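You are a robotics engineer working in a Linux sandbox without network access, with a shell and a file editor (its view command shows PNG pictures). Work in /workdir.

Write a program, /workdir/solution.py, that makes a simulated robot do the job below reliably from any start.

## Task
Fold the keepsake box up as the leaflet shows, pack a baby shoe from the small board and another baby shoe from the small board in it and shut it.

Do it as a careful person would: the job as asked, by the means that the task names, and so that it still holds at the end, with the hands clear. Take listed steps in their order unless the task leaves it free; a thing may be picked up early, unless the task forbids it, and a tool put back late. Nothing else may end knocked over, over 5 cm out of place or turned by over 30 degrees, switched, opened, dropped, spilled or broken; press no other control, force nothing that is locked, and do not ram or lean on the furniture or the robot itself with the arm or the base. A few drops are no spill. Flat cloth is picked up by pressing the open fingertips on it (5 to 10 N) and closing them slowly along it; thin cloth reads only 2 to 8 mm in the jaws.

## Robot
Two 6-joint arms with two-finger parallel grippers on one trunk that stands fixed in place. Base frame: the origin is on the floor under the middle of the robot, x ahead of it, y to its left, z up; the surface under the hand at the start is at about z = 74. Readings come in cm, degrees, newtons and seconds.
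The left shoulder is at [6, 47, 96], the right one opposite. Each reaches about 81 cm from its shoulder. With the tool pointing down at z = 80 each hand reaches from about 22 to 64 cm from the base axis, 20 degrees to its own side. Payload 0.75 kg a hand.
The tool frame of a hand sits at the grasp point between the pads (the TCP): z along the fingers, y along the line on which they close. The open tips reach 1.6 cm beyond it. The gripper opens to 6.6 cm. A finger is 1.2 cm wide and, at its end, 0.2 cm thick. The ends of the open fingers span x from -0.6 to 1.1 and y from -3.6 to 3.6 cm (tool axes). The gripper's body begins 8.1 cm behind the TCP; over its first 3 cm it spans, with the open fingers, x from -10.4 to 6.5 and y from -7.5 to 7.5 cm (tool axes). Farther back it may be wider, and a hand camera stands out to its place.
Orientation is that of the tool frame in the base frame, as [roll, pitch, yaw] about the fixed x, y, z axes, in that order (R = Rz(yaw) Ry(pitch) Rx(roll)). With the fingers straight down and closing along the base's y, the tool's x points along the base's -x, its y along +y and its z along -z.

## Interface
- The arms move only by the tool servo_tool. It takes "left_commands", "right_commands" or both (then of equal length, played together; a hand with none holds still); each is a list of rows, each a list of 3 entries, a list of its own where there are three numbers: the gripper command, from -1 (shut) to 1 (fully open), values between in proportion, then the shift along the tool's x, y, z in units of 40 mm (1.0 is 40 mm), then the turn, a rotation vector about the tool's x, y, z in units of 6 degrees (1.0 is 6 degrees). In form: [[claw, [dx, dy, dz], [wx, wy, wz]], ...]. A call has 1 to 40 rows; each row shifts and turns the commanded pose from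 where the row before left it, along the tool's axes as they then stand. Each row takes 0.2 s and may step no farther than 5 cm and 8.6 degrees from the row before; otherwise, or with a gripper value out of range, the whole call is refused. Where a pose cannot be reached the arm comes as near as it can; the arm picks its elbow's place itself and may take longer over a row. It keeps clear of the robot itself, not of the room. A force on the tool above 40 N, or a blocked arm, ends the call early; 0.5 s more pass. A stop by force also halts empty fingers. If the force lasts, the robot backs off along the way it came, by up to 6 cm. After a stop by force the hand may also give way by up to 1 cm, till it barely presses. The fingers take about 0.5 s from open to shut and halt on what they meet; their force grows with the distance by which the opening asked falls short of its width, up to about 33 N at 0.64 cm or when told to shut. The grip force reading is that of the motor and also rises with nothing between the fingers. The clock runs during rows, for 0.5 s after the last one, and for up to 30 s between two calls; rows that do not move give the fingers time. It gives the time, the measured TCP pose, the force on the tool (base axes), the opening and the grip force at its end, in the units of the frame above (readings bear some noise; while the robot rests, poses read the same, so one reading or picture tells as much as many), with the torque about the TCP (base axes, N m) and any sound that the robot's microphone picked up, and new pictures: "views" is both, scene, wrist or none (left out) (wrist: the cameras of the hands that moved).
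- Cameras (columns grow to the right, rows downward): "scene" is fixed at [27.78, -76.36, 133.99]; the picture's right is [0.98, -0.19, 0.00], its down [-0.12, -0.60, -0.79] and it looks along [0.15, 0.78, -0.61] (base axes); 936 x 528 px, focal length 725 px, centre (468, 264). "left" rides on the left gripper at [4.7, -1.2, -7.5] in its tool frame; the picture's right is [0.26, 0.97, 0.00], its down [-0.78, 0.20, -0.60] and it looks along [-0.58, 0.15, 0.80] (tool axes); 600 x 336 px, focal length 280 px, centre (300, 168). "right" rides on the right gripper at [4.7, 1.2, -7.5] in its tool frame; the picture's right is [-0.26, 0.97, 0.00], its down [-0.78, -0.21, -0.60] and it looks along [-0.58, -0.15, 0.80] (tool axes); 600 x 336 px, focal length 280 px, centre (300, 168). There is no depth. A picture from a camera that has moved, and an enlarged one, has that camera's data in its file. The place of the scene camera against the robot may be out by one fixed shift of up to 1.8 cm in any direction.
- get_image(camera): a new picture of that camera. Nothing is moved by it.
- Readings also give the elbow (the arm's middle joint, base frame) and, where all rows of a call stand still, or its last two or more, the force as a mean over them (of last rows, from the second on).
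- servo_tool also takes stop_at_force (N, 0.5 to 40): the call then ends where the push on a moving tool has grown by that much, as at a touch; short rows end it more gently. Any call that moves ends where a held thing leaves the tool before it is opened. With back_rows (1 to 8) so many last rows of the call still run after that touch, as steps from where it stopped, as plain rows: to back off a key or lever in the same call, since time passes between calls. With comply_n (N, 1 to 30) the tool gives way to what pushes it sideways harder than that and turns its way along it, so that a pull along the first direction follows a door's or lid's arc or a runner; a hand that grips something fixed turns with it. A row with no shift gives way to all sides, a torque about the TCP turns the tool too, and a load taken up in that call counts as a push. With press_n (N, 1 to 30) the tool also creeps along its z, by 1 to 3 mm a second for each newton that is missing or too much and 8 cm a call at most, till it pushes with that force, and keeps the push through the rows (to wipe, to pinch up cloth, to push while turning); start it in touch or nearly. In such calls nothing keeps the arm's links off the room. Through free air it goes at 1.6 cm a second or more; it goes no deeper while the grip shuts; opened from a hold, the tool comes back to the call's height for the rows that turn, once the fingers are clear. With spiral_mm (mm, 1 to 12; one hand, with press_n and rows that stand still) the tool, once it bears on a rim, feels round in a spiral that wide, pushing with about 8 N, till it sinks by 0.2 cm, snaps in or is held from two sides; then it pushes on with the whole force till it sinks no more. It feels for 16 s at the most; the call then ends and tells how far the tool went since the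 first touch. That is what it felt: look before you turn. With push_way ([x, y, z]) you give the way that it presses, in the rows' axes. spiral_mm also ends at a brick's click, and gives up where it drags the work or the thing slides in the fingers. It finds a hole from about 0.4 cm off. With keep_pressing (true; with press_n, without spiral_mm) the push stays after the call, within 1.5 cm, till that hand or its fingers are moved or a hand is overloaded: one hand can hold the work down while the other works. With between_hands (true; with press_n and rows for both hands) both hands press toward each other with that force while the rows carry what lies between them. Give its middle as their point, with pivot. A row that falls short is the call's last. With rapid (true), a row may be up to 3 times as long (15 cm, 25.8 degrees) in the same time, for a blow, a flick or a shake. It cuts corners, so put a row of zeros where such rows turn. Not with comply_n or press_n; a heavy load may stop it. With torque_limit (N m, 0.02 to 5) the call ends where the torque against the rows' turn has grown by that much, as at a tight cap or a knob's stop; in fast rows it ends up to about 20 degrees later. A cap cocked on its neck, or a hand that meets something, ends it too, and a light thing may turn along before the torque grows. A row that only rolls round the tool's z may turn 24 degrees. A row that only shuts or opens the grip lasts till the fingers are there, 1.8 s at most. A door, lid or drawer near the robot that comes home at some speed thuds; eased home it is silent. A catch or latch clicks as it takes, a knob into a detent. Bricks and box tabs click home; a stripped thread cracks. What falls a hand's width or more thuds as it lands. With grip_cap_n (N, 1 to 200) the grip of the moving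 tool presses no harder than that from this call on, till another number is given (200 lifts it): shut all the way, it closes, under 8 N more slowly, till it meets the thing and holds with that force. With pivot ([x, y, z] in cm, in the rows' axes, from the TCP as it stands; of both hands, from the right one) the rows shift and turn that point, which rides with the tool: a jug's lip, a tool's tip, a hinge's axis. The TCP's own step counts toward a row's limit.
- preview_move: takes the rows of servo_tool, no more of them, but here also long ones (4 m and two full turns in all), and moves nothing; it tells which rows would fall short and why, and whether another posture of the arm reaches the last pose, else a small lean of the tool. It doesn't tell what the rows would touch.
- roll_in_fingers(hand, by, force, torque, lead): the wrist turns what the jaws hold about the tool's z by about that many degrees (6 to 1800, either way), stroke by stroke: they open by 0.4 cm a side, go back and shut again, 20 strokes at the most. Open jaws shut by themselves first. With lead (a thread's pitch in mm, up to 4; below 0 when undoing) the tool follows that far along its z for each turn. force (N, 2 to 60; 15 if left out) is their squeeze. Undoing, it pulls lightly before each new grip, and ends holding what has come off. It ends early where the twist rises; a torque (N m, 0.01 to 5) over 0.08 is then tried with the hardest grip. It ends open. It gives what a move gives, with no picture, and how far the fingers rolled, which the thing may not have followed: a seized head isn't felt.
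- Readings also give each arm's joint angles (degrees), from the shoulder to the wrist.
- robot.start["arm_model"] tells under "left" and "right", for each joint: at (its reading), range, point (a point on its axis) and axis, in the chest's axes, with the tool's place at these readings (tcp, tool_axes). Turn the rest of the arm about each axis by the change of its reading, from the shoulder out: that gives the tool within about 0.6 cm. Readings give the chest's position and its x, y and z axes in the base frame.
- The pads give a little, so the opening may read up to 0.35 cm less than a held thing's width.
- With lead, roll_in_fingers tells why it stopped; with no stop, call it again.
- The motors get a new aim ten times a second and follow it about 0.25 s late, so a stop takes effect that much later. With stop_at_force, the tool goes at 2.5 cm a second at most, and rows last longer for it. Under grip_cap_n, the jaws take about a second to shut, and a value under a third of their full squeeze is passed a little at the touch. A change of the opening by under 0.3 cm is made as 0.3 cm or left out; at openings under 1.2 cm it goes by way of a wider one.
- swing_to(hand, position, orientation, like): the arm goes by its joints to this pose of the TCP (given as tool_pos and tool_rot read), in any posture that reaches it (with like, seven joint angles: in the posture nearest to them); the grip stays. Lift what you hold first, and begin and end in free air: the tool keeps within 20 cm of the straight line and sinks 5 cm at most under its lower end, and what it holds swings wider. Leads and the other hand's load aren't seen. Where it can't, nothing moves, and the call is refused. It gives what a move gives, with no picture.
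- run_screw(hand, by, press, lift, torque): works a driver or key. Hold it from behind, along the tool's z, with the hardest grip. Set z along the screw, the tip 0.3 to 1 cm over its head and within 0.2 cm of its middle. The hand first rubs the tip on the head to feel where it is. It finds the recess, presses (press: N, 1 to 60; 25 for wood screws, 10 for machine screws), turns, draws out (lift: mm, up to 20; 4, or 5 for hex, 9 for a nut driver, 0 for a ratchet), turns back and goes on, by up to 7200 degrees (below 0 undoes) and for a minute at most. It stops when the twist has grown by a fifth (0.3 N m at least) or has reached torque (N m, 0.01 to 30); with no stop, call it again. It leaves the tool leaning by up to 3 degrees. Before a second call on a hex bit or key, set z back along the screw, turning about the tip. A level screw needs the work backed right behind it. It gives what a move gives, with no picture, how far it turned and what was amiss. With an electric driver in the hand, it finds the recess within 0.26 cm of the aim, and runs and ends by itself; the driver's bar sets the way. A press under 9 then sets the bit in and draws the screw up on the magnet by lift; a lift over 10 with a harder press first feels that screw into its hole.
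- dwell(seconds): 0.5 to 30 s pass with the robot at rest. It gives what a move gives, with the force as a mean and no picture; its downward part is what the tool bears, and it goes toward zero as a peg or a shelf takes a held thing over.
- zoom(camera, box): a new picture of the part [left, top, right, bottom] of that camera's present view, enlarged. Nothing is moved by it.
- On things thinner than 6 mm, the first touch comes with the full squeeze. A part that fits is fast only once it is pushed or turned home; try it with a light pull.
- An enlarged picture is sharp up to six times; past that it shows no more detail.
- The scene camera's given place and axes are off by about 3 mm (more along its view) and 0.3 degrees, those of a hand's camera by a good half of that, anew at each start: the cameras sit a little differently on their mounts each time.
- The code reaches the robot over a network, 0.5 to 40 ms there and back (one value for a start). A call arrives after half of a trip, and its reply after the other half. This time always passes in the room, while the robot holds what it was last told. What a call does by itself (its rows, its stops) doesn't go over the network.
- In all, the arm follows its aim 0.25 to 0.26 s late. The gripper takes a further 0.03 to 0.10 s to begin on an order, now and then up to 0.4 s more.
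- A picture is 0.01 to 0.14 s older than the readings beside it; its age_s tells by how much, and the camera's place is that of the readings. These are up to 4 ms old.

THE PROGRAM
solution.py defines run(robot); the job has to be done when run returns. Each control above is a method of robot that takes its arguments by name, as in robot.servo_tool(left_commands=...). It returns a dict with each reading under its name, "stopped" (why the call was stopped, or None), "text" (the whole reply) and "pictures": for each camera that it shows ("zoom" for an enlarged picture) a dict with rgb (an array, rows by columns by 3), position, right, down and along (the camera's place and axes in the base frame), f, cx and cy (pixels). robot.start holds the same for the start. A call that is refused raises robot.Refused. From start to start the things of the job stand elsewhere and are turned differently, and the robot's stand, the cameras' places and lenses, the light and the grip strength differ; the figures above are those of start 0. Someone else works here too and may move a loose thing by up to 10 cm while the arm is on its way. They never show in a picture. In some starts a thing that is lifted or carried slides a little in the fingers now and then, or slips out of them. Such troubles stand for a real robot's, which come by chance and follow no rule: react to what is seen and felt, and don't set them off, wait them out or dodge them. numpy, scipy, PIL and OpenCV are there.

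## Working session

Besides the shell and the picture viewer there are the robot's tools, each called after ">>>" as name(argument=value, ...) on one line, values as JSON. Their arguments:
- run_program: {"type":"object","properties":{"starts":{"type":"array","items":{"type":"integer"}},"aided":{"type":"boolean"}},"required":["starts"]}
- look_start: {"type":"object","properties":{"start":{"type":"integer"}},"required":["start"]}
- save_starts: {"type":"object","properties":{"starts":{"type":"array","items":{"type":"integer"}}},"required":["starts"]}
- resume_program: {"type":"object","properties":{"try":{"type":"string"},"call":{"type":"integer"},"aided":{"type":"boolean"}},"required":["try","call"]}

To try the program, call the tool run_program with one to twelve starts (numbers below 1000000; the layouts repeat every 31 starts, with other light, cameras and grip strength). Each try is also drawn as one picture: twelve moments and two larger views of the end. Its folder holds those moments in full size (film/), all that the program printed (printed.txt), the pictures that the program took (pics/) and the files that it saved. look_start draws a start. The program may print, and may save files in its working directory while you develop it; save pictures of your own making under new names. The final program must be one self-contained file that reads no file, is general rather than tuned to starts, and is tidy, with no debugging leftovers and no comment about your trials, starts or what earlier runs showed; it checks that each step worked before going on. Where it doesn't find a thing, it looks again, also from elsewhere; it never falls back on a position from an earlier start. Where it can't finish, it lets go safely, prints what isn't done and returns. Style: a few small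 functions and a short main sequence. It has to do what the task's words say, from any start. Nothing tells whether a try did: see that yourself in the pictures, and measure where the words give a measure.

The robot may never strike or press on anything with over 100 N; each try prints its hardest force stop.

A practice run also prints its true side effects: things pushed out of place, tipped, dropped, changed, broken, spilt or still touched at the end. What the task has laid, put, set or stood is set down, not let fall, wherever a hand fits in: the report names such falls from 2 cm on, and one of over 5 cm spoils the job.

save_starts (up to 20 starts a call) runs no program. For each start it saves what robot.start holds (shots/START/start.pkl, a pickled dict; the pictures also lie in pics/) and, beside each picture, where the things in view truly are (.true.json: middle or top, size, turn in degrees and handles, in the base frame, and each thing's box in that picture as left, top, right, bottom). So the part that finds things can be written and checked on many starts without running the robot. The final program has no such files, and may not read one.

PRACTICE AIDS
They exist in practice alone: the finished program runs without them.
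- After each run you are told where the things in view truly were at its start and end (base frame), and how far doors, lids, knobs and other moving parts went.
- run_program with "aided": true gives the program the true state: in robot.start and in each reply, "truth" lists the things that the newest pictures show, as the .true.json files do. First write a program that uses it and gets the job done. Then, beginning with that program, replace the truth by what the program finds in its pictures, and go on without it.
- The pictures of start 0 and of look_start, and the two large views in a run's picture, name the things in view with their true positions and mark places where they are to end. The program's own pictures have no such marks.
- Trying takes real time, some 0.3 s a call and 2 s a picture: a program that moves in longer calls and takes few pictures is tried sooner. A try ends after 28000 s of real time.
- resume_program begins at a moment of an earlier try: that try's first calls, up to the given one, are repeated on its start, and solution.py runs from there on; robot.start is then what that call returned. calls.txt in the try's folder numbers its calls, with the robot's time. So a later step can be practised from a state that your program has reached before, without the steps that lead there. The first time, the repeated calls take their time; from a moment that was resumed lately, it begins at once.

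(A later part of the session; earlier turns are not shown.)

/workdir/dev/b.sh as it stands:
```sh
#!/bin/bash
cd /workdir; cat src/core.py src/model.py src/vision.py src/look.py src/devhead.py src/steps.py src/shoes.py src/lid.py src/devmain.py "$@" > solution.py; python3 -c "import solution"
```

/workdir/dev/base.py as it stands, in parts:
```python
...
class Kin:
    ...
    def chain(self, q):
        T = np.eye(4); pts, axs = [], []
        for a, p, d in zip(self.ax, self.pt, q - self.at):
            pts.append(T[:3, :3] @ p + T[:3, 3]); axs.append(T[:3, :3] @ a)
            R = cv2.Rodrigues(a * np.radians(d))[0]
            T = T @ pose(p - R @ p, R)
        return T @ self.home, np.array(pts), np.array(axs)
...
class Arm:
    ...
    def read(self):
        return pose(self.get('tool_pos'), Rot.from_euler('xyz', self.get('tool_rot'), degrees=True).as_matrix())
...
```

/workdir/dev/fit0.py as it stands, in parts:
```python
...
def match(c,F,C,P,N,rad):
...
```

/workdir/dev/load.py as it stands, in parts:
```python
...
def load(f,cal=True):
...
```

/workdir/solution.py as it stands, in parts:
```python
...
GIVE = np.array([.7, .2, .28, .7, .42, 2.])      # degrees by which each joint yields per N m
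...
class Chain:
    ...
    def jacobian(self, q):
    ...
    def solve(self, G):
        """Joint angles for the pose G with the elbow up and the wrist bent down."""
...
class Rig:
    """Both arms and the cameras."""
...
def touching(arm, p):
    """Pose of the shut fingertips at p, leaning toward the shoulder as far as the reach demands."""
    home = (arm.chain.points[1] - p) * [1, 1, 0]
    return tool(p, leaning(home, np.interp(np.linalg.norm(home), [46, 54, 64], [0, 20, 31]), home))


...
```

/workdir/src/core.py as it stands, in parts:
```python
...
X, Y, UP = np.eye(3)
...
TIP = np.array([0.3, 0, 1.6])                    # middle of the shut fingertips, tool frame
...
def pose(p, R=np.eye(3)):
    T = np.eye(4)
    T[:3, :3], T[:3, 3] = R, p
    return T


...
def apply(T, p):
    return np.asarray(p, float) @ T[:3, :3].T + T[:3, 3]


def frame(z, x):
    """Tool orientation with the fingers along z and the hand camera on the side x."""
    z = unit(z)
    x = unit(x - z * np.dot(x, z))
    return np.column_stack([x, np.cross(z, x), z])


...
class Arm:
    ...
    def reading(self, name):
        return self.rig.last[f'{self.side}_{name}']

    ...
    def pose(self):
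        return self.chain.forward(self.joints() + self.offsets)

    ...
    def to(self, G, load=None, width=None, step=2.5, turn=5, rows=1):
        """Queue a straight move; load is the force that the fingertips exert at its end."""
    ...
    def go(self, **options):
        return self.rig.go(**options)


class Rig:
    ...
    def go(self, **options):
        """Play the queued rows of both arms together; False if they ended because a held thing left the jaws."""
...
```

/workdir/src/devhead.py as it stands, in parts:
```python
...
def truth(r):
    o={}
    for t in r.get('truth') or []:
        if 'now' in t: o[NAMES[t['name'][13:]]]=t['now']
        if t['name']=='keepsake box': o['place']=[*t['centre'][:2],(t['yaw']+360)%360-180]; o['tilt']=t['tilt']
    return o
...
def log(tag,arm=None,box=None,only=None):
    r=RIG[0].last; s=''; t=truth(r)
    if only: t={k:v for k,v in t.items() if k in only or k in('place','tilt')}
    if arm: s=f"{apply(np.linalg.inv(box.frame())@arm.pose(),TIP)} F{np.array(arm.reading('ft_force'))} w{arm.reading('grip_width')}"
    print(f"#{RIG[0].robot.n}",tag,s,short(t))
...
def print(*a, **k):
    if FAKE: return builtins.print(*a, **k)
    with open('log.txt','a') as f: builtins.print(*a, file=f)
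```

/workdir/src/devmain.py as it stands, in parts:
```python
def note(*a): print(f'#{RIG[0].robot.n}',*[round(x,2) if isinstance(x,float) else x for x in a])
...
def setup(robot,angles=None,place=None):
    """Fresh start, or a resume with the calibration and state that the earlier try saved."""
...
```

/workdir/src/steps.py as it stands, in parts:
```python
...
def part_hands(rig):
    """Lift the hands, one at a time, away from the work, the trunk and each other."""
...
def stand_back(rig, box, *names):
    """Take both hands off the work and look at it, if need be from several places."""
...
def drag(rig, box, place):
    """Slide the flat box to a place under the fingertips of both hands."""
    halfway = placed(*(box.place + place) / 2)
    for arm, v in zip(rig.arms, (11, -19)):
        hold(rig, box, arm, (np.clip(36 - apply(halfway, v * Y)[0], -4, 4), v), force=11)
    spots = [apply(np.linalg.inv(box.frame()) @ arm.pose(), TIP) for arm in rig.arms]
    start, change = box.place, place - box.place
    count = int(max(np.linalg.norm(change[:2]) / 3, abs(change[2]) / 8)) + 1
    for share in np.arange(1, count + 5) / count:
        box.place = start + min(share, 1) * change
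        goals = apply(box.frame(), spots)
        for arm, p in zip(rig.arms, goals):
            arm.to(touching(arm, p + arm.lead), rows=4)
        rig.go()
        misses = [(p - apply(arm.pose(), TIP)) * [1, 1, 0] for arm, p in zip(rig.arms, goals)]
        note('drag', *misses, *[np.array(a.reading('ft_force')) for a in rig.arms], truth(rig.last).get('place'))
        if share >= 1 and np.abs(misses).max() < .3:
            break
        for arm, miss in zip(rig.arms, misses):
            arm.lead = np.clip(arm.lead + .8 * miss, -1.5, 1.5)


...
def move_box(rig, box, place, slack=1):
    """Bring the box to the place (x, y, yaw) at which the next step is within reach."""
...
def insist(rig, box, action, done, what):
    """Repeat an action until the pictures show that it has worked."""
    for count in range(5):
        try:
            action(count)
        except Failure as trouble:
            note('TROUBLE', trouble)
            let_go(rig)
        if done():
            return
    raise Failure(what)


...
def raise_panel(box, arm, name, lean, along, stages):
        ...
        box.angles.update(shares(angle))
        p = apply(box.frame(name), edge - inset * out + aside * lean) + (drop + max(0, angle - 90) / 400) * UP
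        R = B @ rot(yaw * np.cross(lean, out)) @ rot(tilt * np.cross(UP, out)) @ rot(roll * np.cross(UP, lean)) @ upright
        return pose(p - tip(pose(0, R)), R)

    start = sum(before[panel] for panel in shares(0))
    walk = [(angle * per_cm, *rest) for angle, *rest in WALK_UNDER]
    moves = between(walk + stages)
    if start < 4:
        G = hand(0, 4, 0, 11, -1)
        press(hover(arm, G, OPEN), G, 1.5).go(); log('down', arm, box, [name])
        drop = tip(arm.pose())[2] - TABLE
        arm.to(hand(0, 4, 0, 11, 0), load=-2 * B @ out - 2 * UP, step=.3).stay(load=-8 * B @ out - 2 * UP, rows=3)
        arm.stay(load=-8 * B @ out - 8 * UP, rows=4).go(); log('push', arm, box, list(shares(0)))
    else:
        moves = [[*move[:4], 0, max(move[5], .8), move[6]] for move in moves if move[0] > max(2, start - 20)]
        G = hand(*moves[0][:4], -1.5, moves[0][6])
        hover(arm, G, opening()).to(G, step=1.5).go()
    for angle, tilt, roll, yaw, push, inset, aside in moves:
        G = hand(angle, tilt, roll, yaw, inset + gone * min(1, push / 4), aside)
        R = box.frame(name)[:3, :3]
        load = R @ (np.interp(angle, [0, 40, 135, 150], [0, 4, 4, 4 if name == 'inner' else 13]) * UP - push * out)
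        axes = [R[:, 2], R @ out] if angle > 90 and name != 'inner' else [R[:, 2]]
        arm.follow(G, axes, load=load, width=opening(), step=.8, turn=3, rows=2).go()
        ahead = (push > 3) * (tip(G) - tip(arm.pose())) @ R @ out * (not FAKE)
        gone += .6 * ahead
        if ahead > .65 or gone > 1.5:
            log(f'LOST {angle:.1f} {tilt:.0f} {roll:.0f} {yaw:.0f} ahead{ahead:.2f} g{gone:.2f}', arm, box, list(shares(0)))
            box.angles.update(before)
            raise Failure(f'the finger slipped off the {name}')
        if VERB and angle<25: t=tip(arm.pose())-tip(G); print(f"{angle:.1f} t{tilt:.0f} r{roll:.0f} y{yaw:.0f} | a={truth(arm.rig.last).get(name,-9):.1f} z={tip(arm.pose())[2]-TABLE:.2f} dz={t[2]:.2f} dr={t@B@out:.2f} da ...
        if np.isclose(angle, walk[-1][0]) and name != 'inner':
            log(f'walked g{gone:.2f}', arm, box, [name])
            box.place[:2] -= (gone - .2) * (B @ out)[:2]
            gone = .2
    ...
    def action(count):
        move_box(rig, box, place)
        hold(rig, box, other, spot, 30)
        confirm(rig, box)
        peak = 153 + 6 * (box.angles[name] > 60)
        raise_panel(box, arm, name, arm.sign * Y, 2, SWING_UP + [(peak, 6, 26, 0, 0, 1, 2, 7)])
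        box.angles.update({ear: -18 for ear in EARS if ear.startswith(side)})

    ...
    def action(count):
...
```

View /workdir/tmp/a.png

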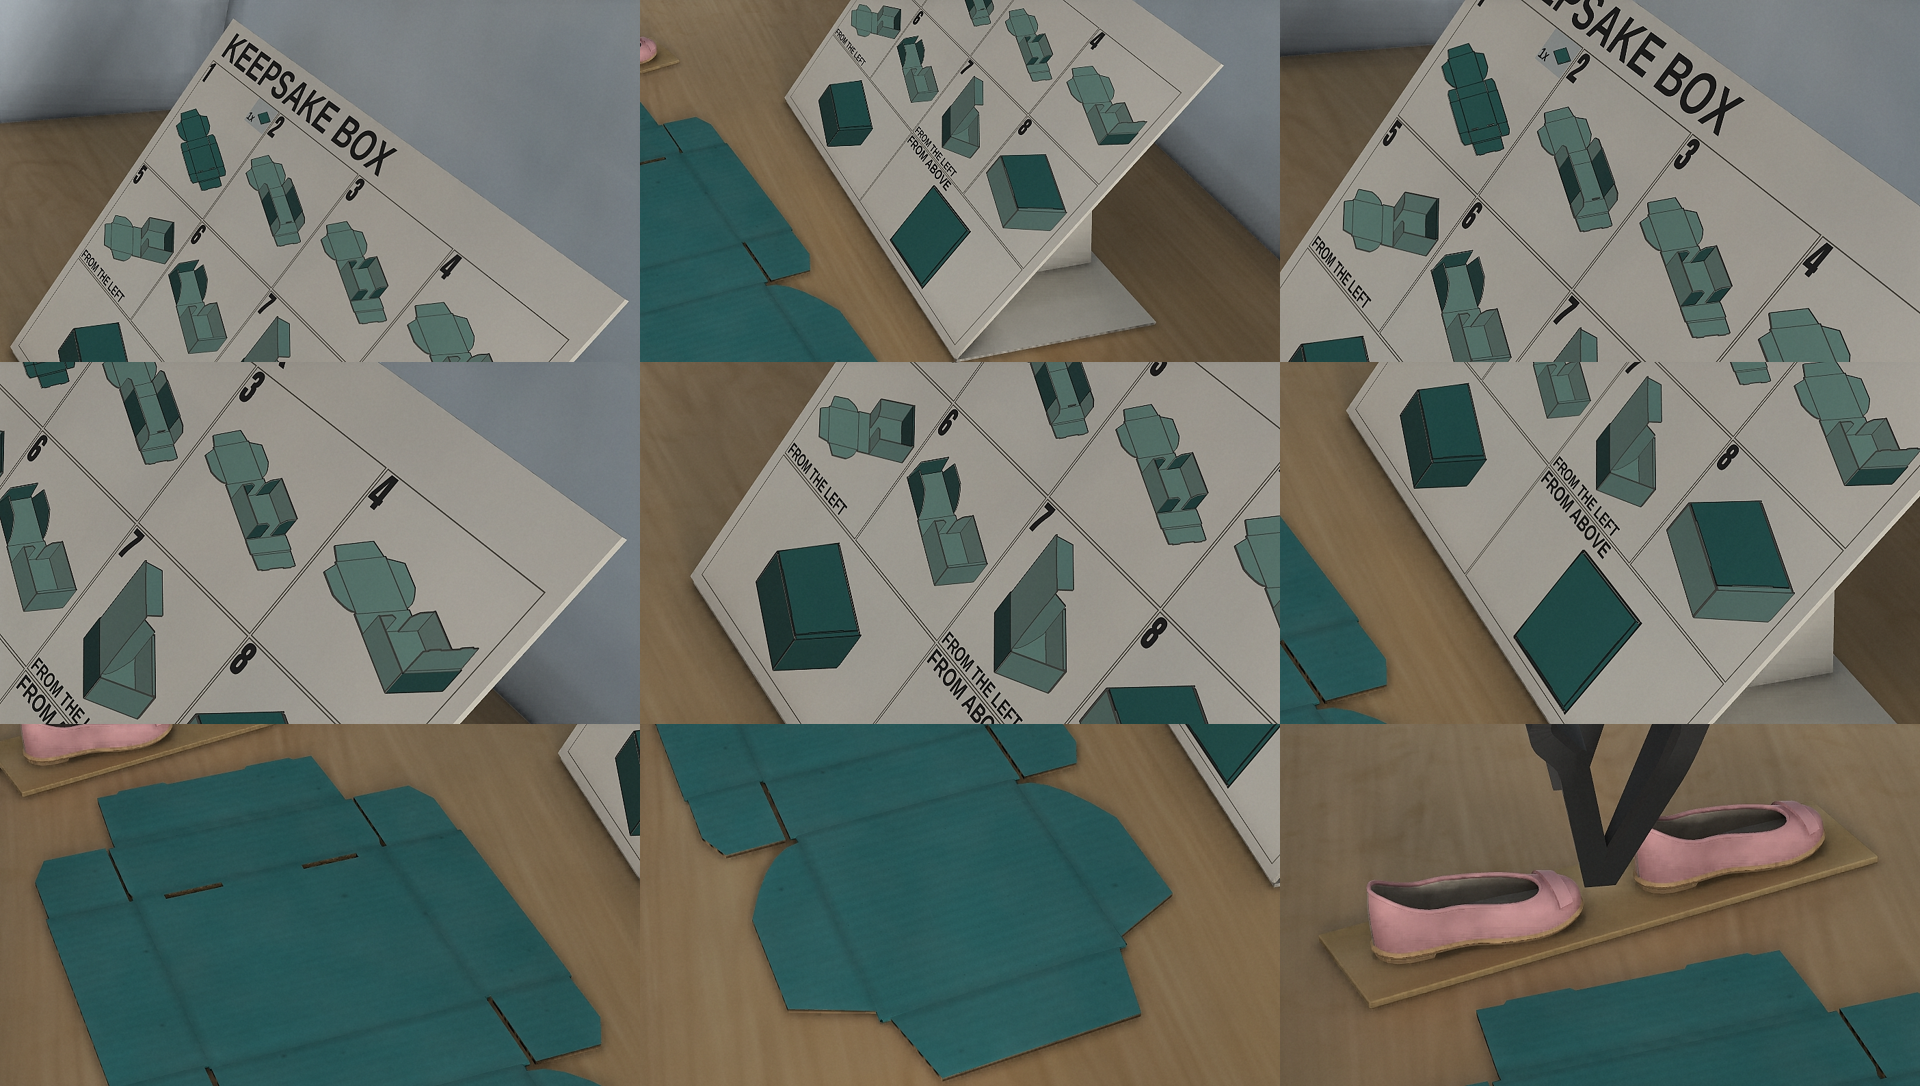

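```bash
cd /workdir; grep -h "LOST" runs/07[4-8]*/log.txt | cut -c1-170; echo; grep -h "walked" runs/078*/log.txt | awk '{k="?"; for(i=1;i<=NF;i++) if ($i ~ /^(fw|nw|fwg|nwg|flap)=/) {split($i,a,"="); k=a[1]; v=a[2]}; print k, $3, v}' | sort | awk '{s[$1]=s[$1]" "substr($2,2)"/"$3} END{for(k in s) print k, s[k]}'; echo; sed -n '/^#29[0-9] /,/^#42[0-9] /p' runs/078_start28/log.txt | cut -c1-220 | head -40
```

```text
#150 LOST 1.1 12 14 11 ahead2.36 g1.79 [-7.8  3.9  1.6] F[ 2.1 -3.2 -2.3] w6.61  [40.9, -8.2, -13.0]
#549 LOST 0.7 4 0 11 ahead1.51 g0.90 [ -0.1 -28.8   0.8] F[ 0.  -0.1 -2.7] w6.59  [32.2, 6.6, 7.0]
#149 LOST 1.1 11 9 11 ahead2.28 g1.66 [-7.9  3.9  1.5] F[ 2.7 -2.8 -1.5] w6.6  [40.8, -8.3, -14.0]
#480 LOST 0.7 4 0 11 ahead1.24 g0.74 [ -8.  -23.1   1.4] F[-0.1 -0.2 -1.5] w6.56  [32.3, 5.5, 20.0]
#503 LOST 1.2 4 19 11 ahead1.38 g1.06 [ -7.6 -23.4   1.1] F[0.2 0.7 1.5] w6.56  [31.5, 5.7, 21.0]
#544 LOST 1.4 13 19 11 ahead0.11 g1.51 [ -7.7 -23.    1.1] F[-5.1 -3.  -4.1] w6.6 nwg=11 [32.5, 6.0, 24.0]
#482 LOST 1.1 4 14 11 ahead1.70 g1.31 [ -7.2 -23.    1.5] F[ 2.4  1.8 -1.6] w6.56  [33.7, 5.4, 22.0]
#505 LOST 1.4 13 19 11 ahead0.12 g1.50 [ -7.7 -23.    1.2] F[-5.7 -1.1 -4.1] w6.59 nwg=12 [33.1, 5.9, 23.0]
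#507 LOST 1.1 4 14 11 ahead1.56 g1.08 [ -7.5 -23.2   1.3] F[ 2.   2.9 -1.7] w6.6  [32.7, 5.9, 22.0]
#332 LOST 27.5 30 14 0 ahead0.46 g1.51 [ 0.8 14.4  5.7] F[ 3.9  0.2 -1.1] w6.6 inner=9 top=10 front=17 [35.3, -8.8, -1.0]
#318 LOST 27.5 30 14 0 ahead0.53 g1.63 [ 1.1 14.3  5.6] F[ 3.8  0.2 -2.3] w6.6 inner=9 top=10 front=16 [35.4, -8.5, 1.0]
#367 LOST 15.0 22 16 0 ahead0.35 g1.52 [ 0.9 14.9  3.6] F[ 4.2  0.5 -1.1] w6.6 inner=5 top=5 front=14 [35.4, -8.4, 1.0]
#503 LOST 2.2 14 24 6 ahead0.14 g1.58 [ -7.6 -22.8   1.3] F[-9.  -6.1  1.4] w6.59 nwg=13 [32.5, 5.9, 24.0]
#547 LOST 1.4 12 14 11 ahead0.06 g1.53 [ -7.7 -23.1   1.1] F[-6.  -2.7 -3.3] w6.59 nwg=12 [32.8, 5.9, 25.0]
#501 LOST 2.2 14 24 6 ahead0.08 g1.50 [ -7.7 -22.4   1.1] F[-9.9 -4.2 -1. ] w6.6 nwg=12 [32.6, 5.7, 23.0]
#152 LOST 1.1 14 24 11 ahead0.08 g1.52 [-9.   2.9  1.2] F[-6.  -0.7 -3.7] w6.6 nw=10 [41.6, -8.6, -15.0]

fw  0.41/9 0.55/10 0.64/9 0.73/9 0.73/9 0.83/9 0.88/9 0.92/9 0.99/9 1.01/9 1.08/9 1.10/9
fwg  0.14/8 0.41/10 0.49/10 0.53/10 0.57/10 0.69/12 0.76/12 0.85/10 0.89/10 0.89/11 0.90/10 1.02/10
nwg  0.00/9 0.00/9 0.50/11 0.59/11 0.95/12 1.07/12 1.07/13 1.16/12 1.30/13 1.34/11 1.37/15 1.39/12
nw  0.00/10 0.50/11 0.59/8 0.65/11 0.68/11 0.71/11 0.73/9 0.84/11 0.85/11 0.86/11 0.87/12 1.00/10
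flap  0.19/14 0.21/13 0.25/14 0.27/12 0.34/13 0.34/13 0.37/13 0.39/11 0.43/12 0.44/13 0.51/12 0.51/13

#291 look steady [198] [35.6 -8.7 -0.1] moved [0.2 0.1 0.1] err [ 0.3 -0.7 -1.1]
#291 hold [ 2.2 -1.8  0.3] F[ 1.9  1.9 14.4] w0.0 fbe=90 fw=90 nbe=91 nw=90 ffe=91 nfe=91 [35.3, -8.0, 1.0]
#292 down [ 1.6 17.3  0.3] F[-2.5  2.3  9.5] w6.6  [35.3, -8.0, 1.0]
#293 push [ 1.7 16.6  0.3] F[-0.1  9.6 11.7] w6.6  [35.3, -8.1, 1.0]
#318 LOST 27.5 30 14 0 ahead0.53 g1.63 [ 1.1 14.3  5.6] F[ 3.8  0.2 -2.3] w6.6 inner=9 top=10 front=16 [35.4, -8.5, 1.0]
#318 TROUBLE the finger slipped off the inner
#324 look stand_back [215, 219] [ 35.5 -11.1   0.6] moved [-0.1 -2.4  0.7] err [ 0.2 -0.6 -1.4] front:0>4(3) top:0>0(1)
#324 carry right 8.15 37.92 [ 35.5 -11.1   0.6] [35.  -8.5  0. ]
#328 look approach [206, 67] [ 35.5 -11.1   0.6] moved [-0.  -0.   0.1] err [ 0.2 -0.6 -1.4]
#335 look stand_back [249, 220] [35.4 -8.7  0.2] moved [ 0.4 -0.2  0.2] err [ 0.3 -0.6 -0.8]
#339 look approach [218, 23] [35.4 -8.7  0.3] moved [ 0.  -0.   0.1] err [ 0.3 -0.6 -0.7]
#340 hold [ 2.2 -1.8  0.4] F[-1.2  0.5 15.9] w0.0 fbe=89 fw=90 nbe=90 nw=89 ffe=90 nfe=90 front=4 [35.2, -8.0, 1.0]
#342 look steady [204] [35.5 -8.6  0.4] moved [0.1 0.1 0.2] err [ 0.3 -0.6 -0.6]
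#342 hold [ 2.1 -1.9  0.3] F[-0.8  0.3 17. ] w0.0 fbe=89 fw=90 nbe=90 nw=89 ffe=90 nfe=90 front=4 [35.2, -8.0, 1.0]
#343 down [ 1.4 17.4  0.3] F[-0.2  1.2  8. ] w6.6  [35.2, -8.0, 1.0]
#344 push [ 1.6 16.6  0.3] F[ 0.4  8.4 14. ] w6.6 front=2 [35.2, -8.0, 1.0]
#367 LOST 15.0 22 16 0 ahead0.35 g1.52 [ 0.9 14.9  3.6] F[ 4.2  0.5 -1.1] w6.6 inner=5 top=5 front=14 [35.4, -8.4, 1.0]
#367 TROUBLE the finger slipped off the inner
SHORT 369 right hand out of reach, approached as far as the arm can: row 1 (row 1: the arm can't take that pose from this posture; short by 0.0 cm and 3.0 degrees)
#373 look stand_back [225, 244] [ 35.7 -10.7   1.7] moved [ 0.1 -2.1  1.3] err [ 0.2 -0.6 -1.3] front:3>5(4) top:0>0(1)
#373 carry right 8.15 37.92 [ 35.7 -10.7   1.7] [35.  -8.5  0. ]
#377 look approach [226, 65] [ 35.7 -10.7   1.9] moved [-0.   0.   0.1] err [ 0.2 -0.6 -1.1]
#384 look stand_back [223, 237] [35.3 -8.7  0.7] moved [ 0.3 -0.2  0.7] err [ 0.2 -0.5 -1.3]
#388 look approach [203, 25] [35.4 -8.8  0.8] moved [ 0.1 -0.1  0.1] err [ 0.3 -0.6 -1.2]
#389 hold [ 2.5 -1.7  0.4] F[ 1.6  3.2 14.7] w0.0 fbe=89 fw=90 nbe=90 ffe=90 nw=89 nfe=90 front=4 [35.1, -8.1, 2.0]
#391 look steady [194] [35.4 -8.7  0.9] moved [0.  0.  0.1] err [ 0.3 -0.6 -1.1]
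#391 hold [ 2.5 -1.7  0.4] F[ 2.5  3.3 14.8] w0.0 fbe=89 fw=90 nbe=90 ffe=90 nw=89 nfe=90 front=4 [35.1, -8.1, 2.0]
#414 peak178 lead-0.43 miss0.29 [-3.4  2.   6.8] F[ 0.5 -0.6  3. ] w3.98 inner=12 top=81 front=87 [35.1, -8.2, 1.0]
#415 hold [ 2.5 -1.8  0.4] F[ 1.4  1.4 14.9] w0.0 fbe=89 fw=90 nbe=90 ffe=90 nw=89 inner=1 front=51 nfe=90 top=40 [35.1, -8.2, 1.0]
#420 look stand_back [196, 206] [35.3 -9.1  0.5] moved [-0.1 -0.4 -0.4] err [ 0.2 -0.8 -0.5] front:46>48(50) top:44>43(40)
```

```bash
cd /workdir; grep -h "peak178" runs/07[78]*/log.txt | cut -c1-170; grep -h " drag " runs/078*/log.txt | python3 -c "
import sys,re,numpy as np
R=[]
for l in sys.stdin:
    v=[[float(x) for x in g.replace(',',' ').split()] for g in re.findall(r'\[([^\]]*)\]',l)]
    R.append(np.concatenate(v[:4]))
R=np.array(R); print(len(R)); print(np.percentile(R,[0,5,50,95,100],axis=0).round(1))
print(np.corrcoef(R[:,9],R[:,11])[0,1],np.polyfit(R[:,9],R[:,11],1),np.polyfit(R[:,6],R[:,8],1))
"; for d in runs/078*; do echo -n "$(grep -c ' drag ' $d/log.txt) "; done; cat dev/smoke.py
```

```text
#348 peak178 lead-0.57 miss0.13 [-3.4  2.1  6.9] F[ 1.7 -0.4  3.6] w3.9 inner=12 top=80 front=85 [34.2, -8.8, 0.0]
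#338 peak178 lead-0.47 miss0.09 [-3.6  1.8  7.3] F[ 1.3 -0.7  3.6] w3.96 inner=12 top=77 front=88 [34.9, -9.0, 0.0]
#363 peak178 lead-0.44 miss-0.05 [-3.4  1.9  7.3] F[ 0.9 -1.1  2.8] w4.19 inner=12 top=80 front=84 [34.7, -9.0, 0.0]
#391 peak178 lead-0.50 miss0.10 [-3.7  2.   7. ] F[ 1.4 -0.6  4.2] w4.03 inner=12 top=78 front=87 [34.8, -8.4, 0.0]
#347 peak178 lead-0.49 miss0.27 [-3.4  2.1  7. ] F[ 1.7 -1.2  3.1] w3.96 inner=11 top=84 front=85 [34.0, -8.8, 0.0]
#366 peak178 lead-0.76 miss-0.11 [-3.6  2.2  7.4] F[ 1.  -1.2  3.3] w3.84 inner=12 top=73 front=89 [35.0, -8.5, 1.0]
#386 peak178 lead-0.53 miss-0.14 [-3.4  2.   7.5] F[ 1.  -0.9  3.5] w3.89 inner=11 top=74 front=88 [35.1, -8.1, 1.0]
#338 peak178 lead-0.27 miss0.08 [-3.8  2.   7.1] F[ 0.5 -0.8  3.8] w3.98 inner=12 top=80 front=87 [35.7, -8.5, 0.0]
#371 peak178 lead-0.44 miss0.15 [-3.4  1.9  6.8] F[ 1.2 -0.8  3.1] w3.95 inner=12 top=80 front=86 [35.6, -8.3, 0.0]
#344 peak178 lead-0.63 miss0.25 [-3.6  2.1  6.9] F[ 1.5 -0.5  3.2] w3.92 inner=12 top=82 front=85 [34.8, -8.2, 0.0]
#350 peak178 lead-0.49 miss-0.01 [-3.6  1.9  7. ] F[ 1.3 -1.   3.2] w3.91 inner=12 top=75 front=88 [34.5, -8.4, 1.0]
#348 peak178 lead-0.58 miss0.13 [-3.5  1.9  7. ] F[ 0.7 -0.6  2.8] w3.91 inner=12 top=79 front=86 [34.8, -9.0, 1.0]
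#394 peak178 lead-0.33 miss0.04 [-3.6  1.7  7.3] F[ 1.  -1.7  3.2] w3.93 inner=12 top=76 front=88 [35.2, -8.2, 1.0]
#352 peak178 lead-0.38 miss0.01 [-3.6  1.7  7.1] F[ 0.7 -1.   3.5] w3.96 inner=11 top=77 front=89 [35.2, -9.1, 0.0]
#339 peak178 lead-0.62 miss0.14 [-3.3  1.9  6.9] F[ 1.  -0.7  3.7] w3.84 inner=11 top=79 front=87 [34.8, -9.2, 0.0]
#350 peak178 lead-0.41 miss0.16 [-3.5  1.6  7. ] F[ 1.1 -1.3  2.8] w3.94 inner=12 top=77 front=89 [35.6, -8.6, 0.0]
#352 peak178 lead-0.43 miss0.12 [-3.4  1.8  7. ] F[ 2.3 -0.6  3.3] w3.9 inner=12 top=78 front=87 [35.6, -8.4, 1.0]
#379 peak178 lead-0.55 miss0.23 [-3.4  2.2  6.9] F[ 1.6 -2.2  3.7] w4.05 inner=12 top=84 front=85 [34.9, -8.8, 0.0]
#414 peak178 lead-0.43 miss0.29 [-3.4  2.   6.8] F[ 0.5 -0.6  3. ] w3.98 inner=12 top=81 front=87 [35.1, -8.2, 1.0]
#346 peak178 lead-0.53 miss0.21 [-3.3  2.   7.1] F[ 1.3 -1.   3.6] w4.12 inner=12 top=83 front=85 [34.8, -8.2, 1.0]
#351 peak178 lead-0.43 miss0.07 [-3.4  1.8  7.2] F[ 1.1 -1.2  3.1] w4.08 inner=11 top=78 front=87 [35.3, -8.5, 1.0]
#341 peak178 lead-0.31 miss0.19 [-3.5  1.9  6.9] F[ 1.  -1.   3.3] w4.1 inner=11 top=81 front=87 [35.3, -8.9, 0.0]
#373 peak178 lead-0.71 miss0.28 [-3.4  1.9  7.2] F[ 0.7 -0.2  3.3] w4.0 inner=12 top=81 front=86 [35.0, -8.5, 1.0]
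147
[[ -1.8  -1.5   0.   -0.9  -0.7   0.   -6.9  -7.    2.7 -12.7  -6.3  -2.9]
 [ -1.6  -0.9   0.   -0.4  -0.5   0.   -3.7  -3.5   4.3  -9.4  -3.6   0.9]
 [ -0.5  -0.2   0.    0.    0.    0.    2.6   3.9  11.7   1.5   0.7   4.5]
 [  0.3   0.3  -0.    0.5   0.3   0.    5.8  12.5  21.3   4.6   3.8  20.5]
 [  0.6   0.7   0.    1.3   0.4   0.    7.5  16.5  23.3   7.1   5.8  23.9]]
-0.8790993706400813 [-1.24306965  7.07042334] [-0.90010365 13.67544357]
10 22 14 13 12 14 11 9 7 10 14 11 # whole program offline: kinematic robot, pictures drawn from the program's own belief
import sys,os,json,glob; sys.path.insert(0,'/workdir/dev')
from fake import *
import cv2
S.FAKE=2
class Smoke(Fake):
    def __init__(s,n):
        Fake.__init__(s,n); P=pickle.load(open(f'/workdir/shots/{n}/start.pkl','rb')); s.cam={}
        for a in s.ch:
            c=P['pictures'][a]; s.cam[a]=np.linalg.inv(s.T[a])@S.pose(c['position'],np.column_stack([c['right'],c['down'],c['along']]))
        T=json.load(open(glob.glob(f'/workdir/shots/{n}/pics/*scene.true.json')[0])); T=T if isinstance(T,list) else T.get('things',T)
        s.shoes=[S.pose(t['centre'],S.rot((t['yaw']+90)*S.UP)) for t in T if t['name']=='baby shoe']; s.held=None
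    def servo_tool(s,**k):
        r=Fake.servo_tool(s,**k); T=s.T['left']
        if s.held: s.shoes[s.held[0]]=T@s.held[1]
        if s.w['left']>3.7: s.held=None
        elif not s.held and s.w['left']<.5:
            for i,P in enumerate(s.shoes):
                if np.linalg.norm(P[:3,3]-S.apply(T,S.TIP))<2: s.held=(i,np.linalg.inv(T)@P)
        return s.reply()
    def reply(s):
        r=Fake.reply(s)
        if getattr(s,'held',None): r['left_grip_width']=3.65
        return r
    def get_image(s,camera):
        r=s.reply(); C=s.ch[camera].forward(np.delete(r[camera+'_joint angles'],2))@s.cam[camera]; im=np.zeros((336,600,3),np.uint8)+np.uint8([190,160,110])
        def poly(P,c):
            L=(P-C[:3,3])@C[:3,:3]; cv2.fillPoly(im,[np.round(8*(280*L[:,:2]/np.maximum(L[:,2:],1)+[299.5,167.5])).astype(np.int32)],c,16,3)
        for n,F in S.RIG[1].frames().items():
            for d in (0,.3): poly(S.apply(F,S.OUTLINES[n]+d*S.UP),(30,120,120))
        for P in s.shoes: poly(S.apply(P,[(5*np.cos(a),2.2*np.sin(a),0) for a in np.arange(0,6.28,.2)]),(220,160,175))
        return dict(r,pictures={camera:dict(rgb=im,position=C[:3,3],right=C[:3,0],down=C[:3,1],along=C[:3,2],f=280,cx=300,cy=168)})
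if __name__=='__main__':
    os.makedirs('/workdir/tmp/smoke',exist_ok=True); os.chdir('/workdir/tmp/smoke')
    f=Smoke(int(sys.argv[1]) if len(sys.argv)>1 else 0)
    with contextlib.redirect_stdout(io.StringIO()) as o, contextlib.redirect_stderr(io.StringIO()) as e: S.run(f)
    open('out.txt','w').write(o.getvalue()); open('warn.txt','w').write(e.getvalue())
    print('calls',f.n,'time',f.t); print(*[l[:150] for l in o.getvalue().split('\n') if any(w in l for w in('TROUBLE','STAGE','Not done'))],sep='\n')
```

```bash
cd /workdir; cat > tmp/cmp.py <<'E'
import sys,pickle,numpy as np; sys.path.insert(0,'/workdir')
import solution as S
P=pickle.load(open('/workdir/shots/0/start.pkl','rb'))
class R: start=P
rig=S.Rig(R)
for arm,ps in zip(rig.arms,([(36,2),(36,10),(42,10),(33,0)],[(36,-28),(36,-20),(28,-16),(44,-25)])):
    for p in ps:
        G=S.touching(arm,np.array([*p,74.3])); q,_=arm.chain.solve(G); T,J=arm.chain.jacobian(q)
        Jt=J[:3]+np.cross(J[3:].T,T[:3,:3]@S.TIP).T; C=np.radians(Jt*S.GIVE@Jt.T)/100
        print(arm.side,p,(C*100).round(0).tolist(),'eig',np.linalg.eigvalsh(C[:2,:2]).round(2).tolist())
E
python3 tmp/cmp.py; cat log.txt; rm -f log.txt; cat dev/fake.py | head -50
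```

```text
left (36, 2) [[30.0, 11.0, 6.0], [11.0, 20.0, -9.0], [6.0, -9.0, 15.0]] eig [0.13, 0.37]
left (36, 10) [[24.0, 9.0, 5.0], [9.0, 20.0, -7.0], [5.0, -7.0, 11.0]] eig [0.13, 0.31]
left (42, 10) [[24.0, 11.0, 7.0], [11.0, 23.0, -7.0], [7.0, -7.0, 13.0]] eig [0.13, 0.35]
left (33, 0) [[31.0, 11.0, 5.0], [11.0, 19.0, -10.0], [5.0, -10.0, 15.0]] eig [0.13, 0.37]
right (36, -28) [[16.0, -1.0, 5.0], [-1.0, 17.0, 3.0], [5.0, 3.0, 6.0]] eig [0.15, 0.17]
right (36, -20) [[18.0, -4.0, 5.0], [-4.0, 19.0, 5.0], [5.0, 5.0, 8.0]] eig [0.15, 0.22]
right (28, -16) [[18.0, -2.0, 4.0], [-2.0, 17.0, 6.0], [4.0, 6.0, 7.0]] eig [0.15, 0.2]
right (44, -25) [[17.0, -6.0, 7.0], [-6.0, 23.0, 4.0], [7.0, 4.0, 9.0]] eig [0.14, 0.27]
import sys,pickle,numpy as np,importlib,io,contextlib
sys.path.insert(0,'/workdir'); sys.path.insert(0,'/workdir/dev')
import solution as S
S.FAKE=1; S.ACTIVE=[]
from scipy.spatial import cKDTree
import itertools
def hullpts(a,b,n=6):
    out=[]
    for s in np.linspace(0,1,n):
        x0,x1,y0,y1,z=np.array(a)*(1-s)+np.array(b)*s
        for x in np.linspace(x0,x1,max(2,int(abs(x1-x0)/1.)+1)):
            for y in np.linspace(y0,y1,max(2,int(abs(y1-y0)/1.)+1)): out.append((x,y,z))
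    return np.array(out)
def hand(w,side):
    s=1 if side=='right' else -1; P={}
    for f in (1,-1):
        P[f'finger{f}']=np.vstack([hullpts((-.2,.8,f*w/2,f*(w/2+.25),1.6),(-2.4,2.8,f*(w/2+.5),f*(w/2+2.9),-4.1),8),hullpts((-2.4,2.8,f*(w/2+.5),f*(w/2+2.9),-4.1),(-2.4,2.8,f*(w/2+.5),f*(w/2+2.9),-8.1),4)])
    P['rail']=hullpts((-2.6,2.6,-7.5,7.5,-8.1),(-2.6,2.6,-7.5,7.5,-10.6),3)
    P['body']=hullpts((-3,3,-3,3,-10.6),(-3,3,-3,3,-23),10)
    P['cam']=hullpts((3.4,6.5,s*1.2-1.3,s*1.2+1.3,-7.2),(3.4,6.5,s*1.2-1.3,s*1.2+1.3,-10.2),3)
    P['mount']=hullpts((-10.8,-2,-2.5,2.5,-8.3),(-10.8,-2,-2.5,2.5,-14),5)
    return np.vstack(list(P.values())),np.concatenate([[k]*len(v) for k,v in P.items()])
SG=np.array(list(itertools.product((1,-1),repeat=6))).T
def phantom(ch,q):
    T,J=ch.jacobian(q); J=J.copy(); J[:3]/=100
    return np.linalg.norm((np.linalg.inv(J.T)[:3]*(S.LAG+[0,.008*q[1],0,0,0,0])/S.GIVE)@SG,axis=0).max()
class Fake:
    fake=1
    class Refused(Exception): pass
    def __init__(s,n,state=None):
        s.start=pickle.load(open(f'/workdir/shots/{n}/start.pkl','rb')); s.ch={a:S.Chain(s.start,a) for a in('left','right')}
        s.q={a:np.array(s.start[a+'_joint angles'])[S.JOINTS] for a in s.ch}; s.w={a:6.6 for a in s.ch}; s.T={a:s.ch[a].forward(s.q[a]) for a in s.ch}; s.n=0; s.t=0; s.trace=[]
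        s.start=dict(s.start,**s.reply())
    def reply(s):
        r={'stopped':None,'text':''}
        for a in s.ch:
            q=s.q[a]
            if S.RIG and s.n:
                ar=getattr(S.RIG[0],a); q=q-(ar.bend+(S.LAG+[0,.008*q[1],0,0,0,0])*ar.way)
            r[a+'_tool_pos']=s.ch[a].forward(q)[:3,3]; r[a+'_joint angles']=np.insert(q,2,0); r[a+'_grip_width']=max(s.w[a],.3); r[a+'_ft_force']=np.zeros(3); r[a+'_grasp_force']=20
        return r
    def dwell(s,seconds): s.t+=seconds; return s.reply()
    def servo_tool(s,left_commands=None,right_commands=None,**o):
        f=sys._getframe(); S.ACTIVE[:]=[]
        while f:
            if f.f_code.co_name in('raise_panel','turn_ear'): S.ACTIVE+=[f.f_locals['name']]+['front','top']*(f.f_locals['name']=='inner')
            if f.f_code.co_name=='roll_over': S.ACTIVE+=['front','top','inner','near front ear']
            S.ACTIVE+=list(f.f_locals.get('ACT',[])); f=f.f_back
        s.n+=1; C={'left':left_commands,'right':right_commands}; W={}
        def warn(k,v,txt):cat: log.txt: No such file or directory
```

```bash
cd /workdir; cp -r src tmp/src_ctx11; python3 - <<'E'
import re
def sub(f,a,b,n=1):
    s=open(f).read(); assert s.count(a)==n,(f,a,s.count(a)); open(f,'w').write(s.replace(a,b))
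f='src/steps.py'
sub(f,"""    count = int(max(np.linalg.norm(change[:2]) / 3, abs(change[2]) / 8)) + 1
    for share in np.arange(1, count + 5) / count:
        box.place = start + min(share, 1) * change
        goals = apply(box.frame(), spots)
        for arm, p in zip(rig.arms, goals):
            arm.to(touching(arm, p + arm.lead), rows=4)
        rig.go()
        misses = [(p - apply(arm.pose(), TIP)) * [1, 1, 0] for arm, p in zip(rig.arms, goals)]
        note('drag', *misses, *[np.array(a.reading('ft_force')) for a in rig.arms], truth(rig.last).get('place'))
        if share >= 1 and np.abs(misses).max() < .3:
            break
        for arm, miss in zip(rig.arms, misses):
            arm.lead = np.clip(arm.lead + .8 * miss, -1.5, 1.5)
""","""    count = int(max(np.linalg.norm(change[:2]) / 3, abs(change[2]) / 8)) + 1
    pulls = np.zeros((2, 3))
    for share in np.arange(1, count + 6) / count:
        box.place = start + min(share, 1) * change
        goals = apply(box.frame(), spots)
        for arm, p, pull in zip(rig.arms, goals, pulls):
            arm.to(touching(arm, p), load=pull - 11 * UP, rows=4)
        rig.go()
        misses = (goals - [apply(arm.pose(), TIP) for arm in rig.arms]) * [1, 1, 0]
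        note('drag', *misses, *[np.array(a.reading('ft_force')) for a in rig.arms], *pulls, truth(rig.last).get('place'))
        if share >= 1 and np.abs(misses).max() < .3:
            break
        pulls = np.clip(pulls + 3.5 * misses, -11, 11)
""")
sub(f,"    if start < 4:\n","    if start < 15:\n")
sub(f,"""        moves = [[*move[:4], 0, max(move[5], .8), move[6]] for move in moves if move[0] > max(2, start - 20)]""",
"""        moves = [[*move[:4], 0, max(move[5], .8), move[6]] for move in moves if move[0] > max(5, start - 20)]""")
sub(f,"ahead > .65 or gone > 1.5","ahead > .65 or gone > 2.6")
sub(f,"    for count in range(5):\n        try:\n            action(count)","    for count in range(6):\n        try:\n            action(count)")
E
cat > src/e5.py <<'E'


def run(robot):
    rig, box = setup(robot)
    try:
        stand_back(rig, box)
        move_box(rig, box, [35, -9, 0])
        note('STAGE dragged')
    except Failure as trouble:
        part_hands(rig)
        note('Not done:', trouble)
E
dev/b.sh src/e5.py; python3 dev/fake.py 30 2>&1 | grep -E '^!!|Error|STAGE|Not done' | head
python3 - <<'E'
import glob,re
for f in sorted(glob.glob('/workdir/runs/07[4-8]*/log.txt')):
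    prev=None
    for l in open(f):
        if re.match(r'#\d+ grip',l): prev=None
        m=re.match(r'#(\d+) shoes .*true (.*)',l)
        if m:
            cur=[t[:2] for t in eval(m.group(2))]
            if prev and len(prev)==len(cur)==2 and max(min(abs(a[0]-b[0])+abs(a[1]-b[1]) for b in prev) for a in cur)>1.5: print(f,l[:150])
            prev=cur
        m=re.match(r'#\d+ look (approach|action|steady).*moved \[([^\]]*)\]',l)
        if m and max(abs(float(x)) for x in m.group(2).split()[:2])>1.2: print(f,l[:150])
E
```

```text
!! 1 stand_back:739 right phantom 36 q[ 61.  31.  48.   0. 102.  55.] at [ 30.  -4. 104.]
calls 11 time 23.900000000000002 #11 STAGE dragged
/workdir/runs/075_start4/log.txt #82 shoes [47.3 29.6] 66 | [27.4 28.3] -84 | true [(26.8, 25.9, 94.3, 5.0, 3), (49.7, 30.5, 76.2, -26.0, 0)]

/workdir/runs/075_start4/log.txt #85 shoes [49.2 31. ] -26 | [31.6 17. ] -77 | [28.1 34.8] 9 | true [(26.4, 35.0, 89.9, -79.0, 3), (49.7, 30.5, 76.2, -26.0, 0)]

/workdir/runs/075_start4/log.txt #88 shoes [35.7 38.1] 17 | [22.9 35.3] -34 | true [(23.1, 34.1, 83.0, 14.0, 3), (49.7, 30.5, 76.2, -26.0, 0)]

/workdir/runs/075_start4/log.txt #91 shoes [35.3 31.9] 5 | [23.3 36. ] -62 | true [(22.0, 35.7, 84.4, -13.0, 16), (49.7, 30.5, 76.2, -26.0, 0)]

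/workdir/runs/075_start4/log.txt #101 shoes [44.6 28.8] 63 | [27.  27.2] -82 | true [(26.3, 25.7, 93.8, 6.0, 3), (49.7, 30.5, 76.2, -26.0, 0)]

/workdir/runs/075_start4/log.txt #104 shoes [49.3 31. ] -26 | [31.2 18.7] -74 | [27.6 33.5] 16 | true [(26.0, 34.2, 89.8, -76.0, 3), (49.7, 30.5, 76.2, -26.0, 0)]

/workdir/runs/075_start4/log.txt #107 shoes [33.  37.1] 26 | [22.5 32.6] -27 | true [(22.6, 31.9, 82.7, 23.0, 3), (49.7, 30.5, 76.2, -26.0, 0)]

/workdir/runs/075_start4/log.txt #110 shoes [48.4 30.9] -22 | true [(17.9, 40.1, 75.5, -58.0, 94), (49.7, 30.5, 76.2, -26.0, 0)]

/workdir/runs/075_start4/log.txt #123 shoes [42.6 29.3] 79 | [27.2 28.1] -86 | true [(17.9, 40.1, 75.5, -58.0, 94), (26.3, 25.8, 93.8, 1.0, 2)]

/workdir/runs/075_start4/log.txt #126 shoes [30.  22.1] 83 | [28.3 34.3] 15 | true [(17.9, 40.1, 75.5, -58.0, 94), (26.4, 35.1, 89.5, -84.0, 2)]

/workdir/runs/075_start4/log.txt #129 shoes [18.8 42.9] 57 | true [(17.9, 40.1, 75.5, -58.0, 94), (29.9, 18.8, 75.9, -28.0, 92)]

/workdir/runs/075_start4/log.txt #154 shoes [28.1 17.7] 53 | true [(17.9, 40.1, 75.5, -58.0, 94), (29.0, 19.6, 75.9, -39.0, 91)]

/workdir/runs/077_start9/log.txt #247 look action [13] [ 17.1 -11.9  -0.8] moved [-16.    4.4  -0.9] err [-15.2 -10.4  25.2] !near back ear:84(91)
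```

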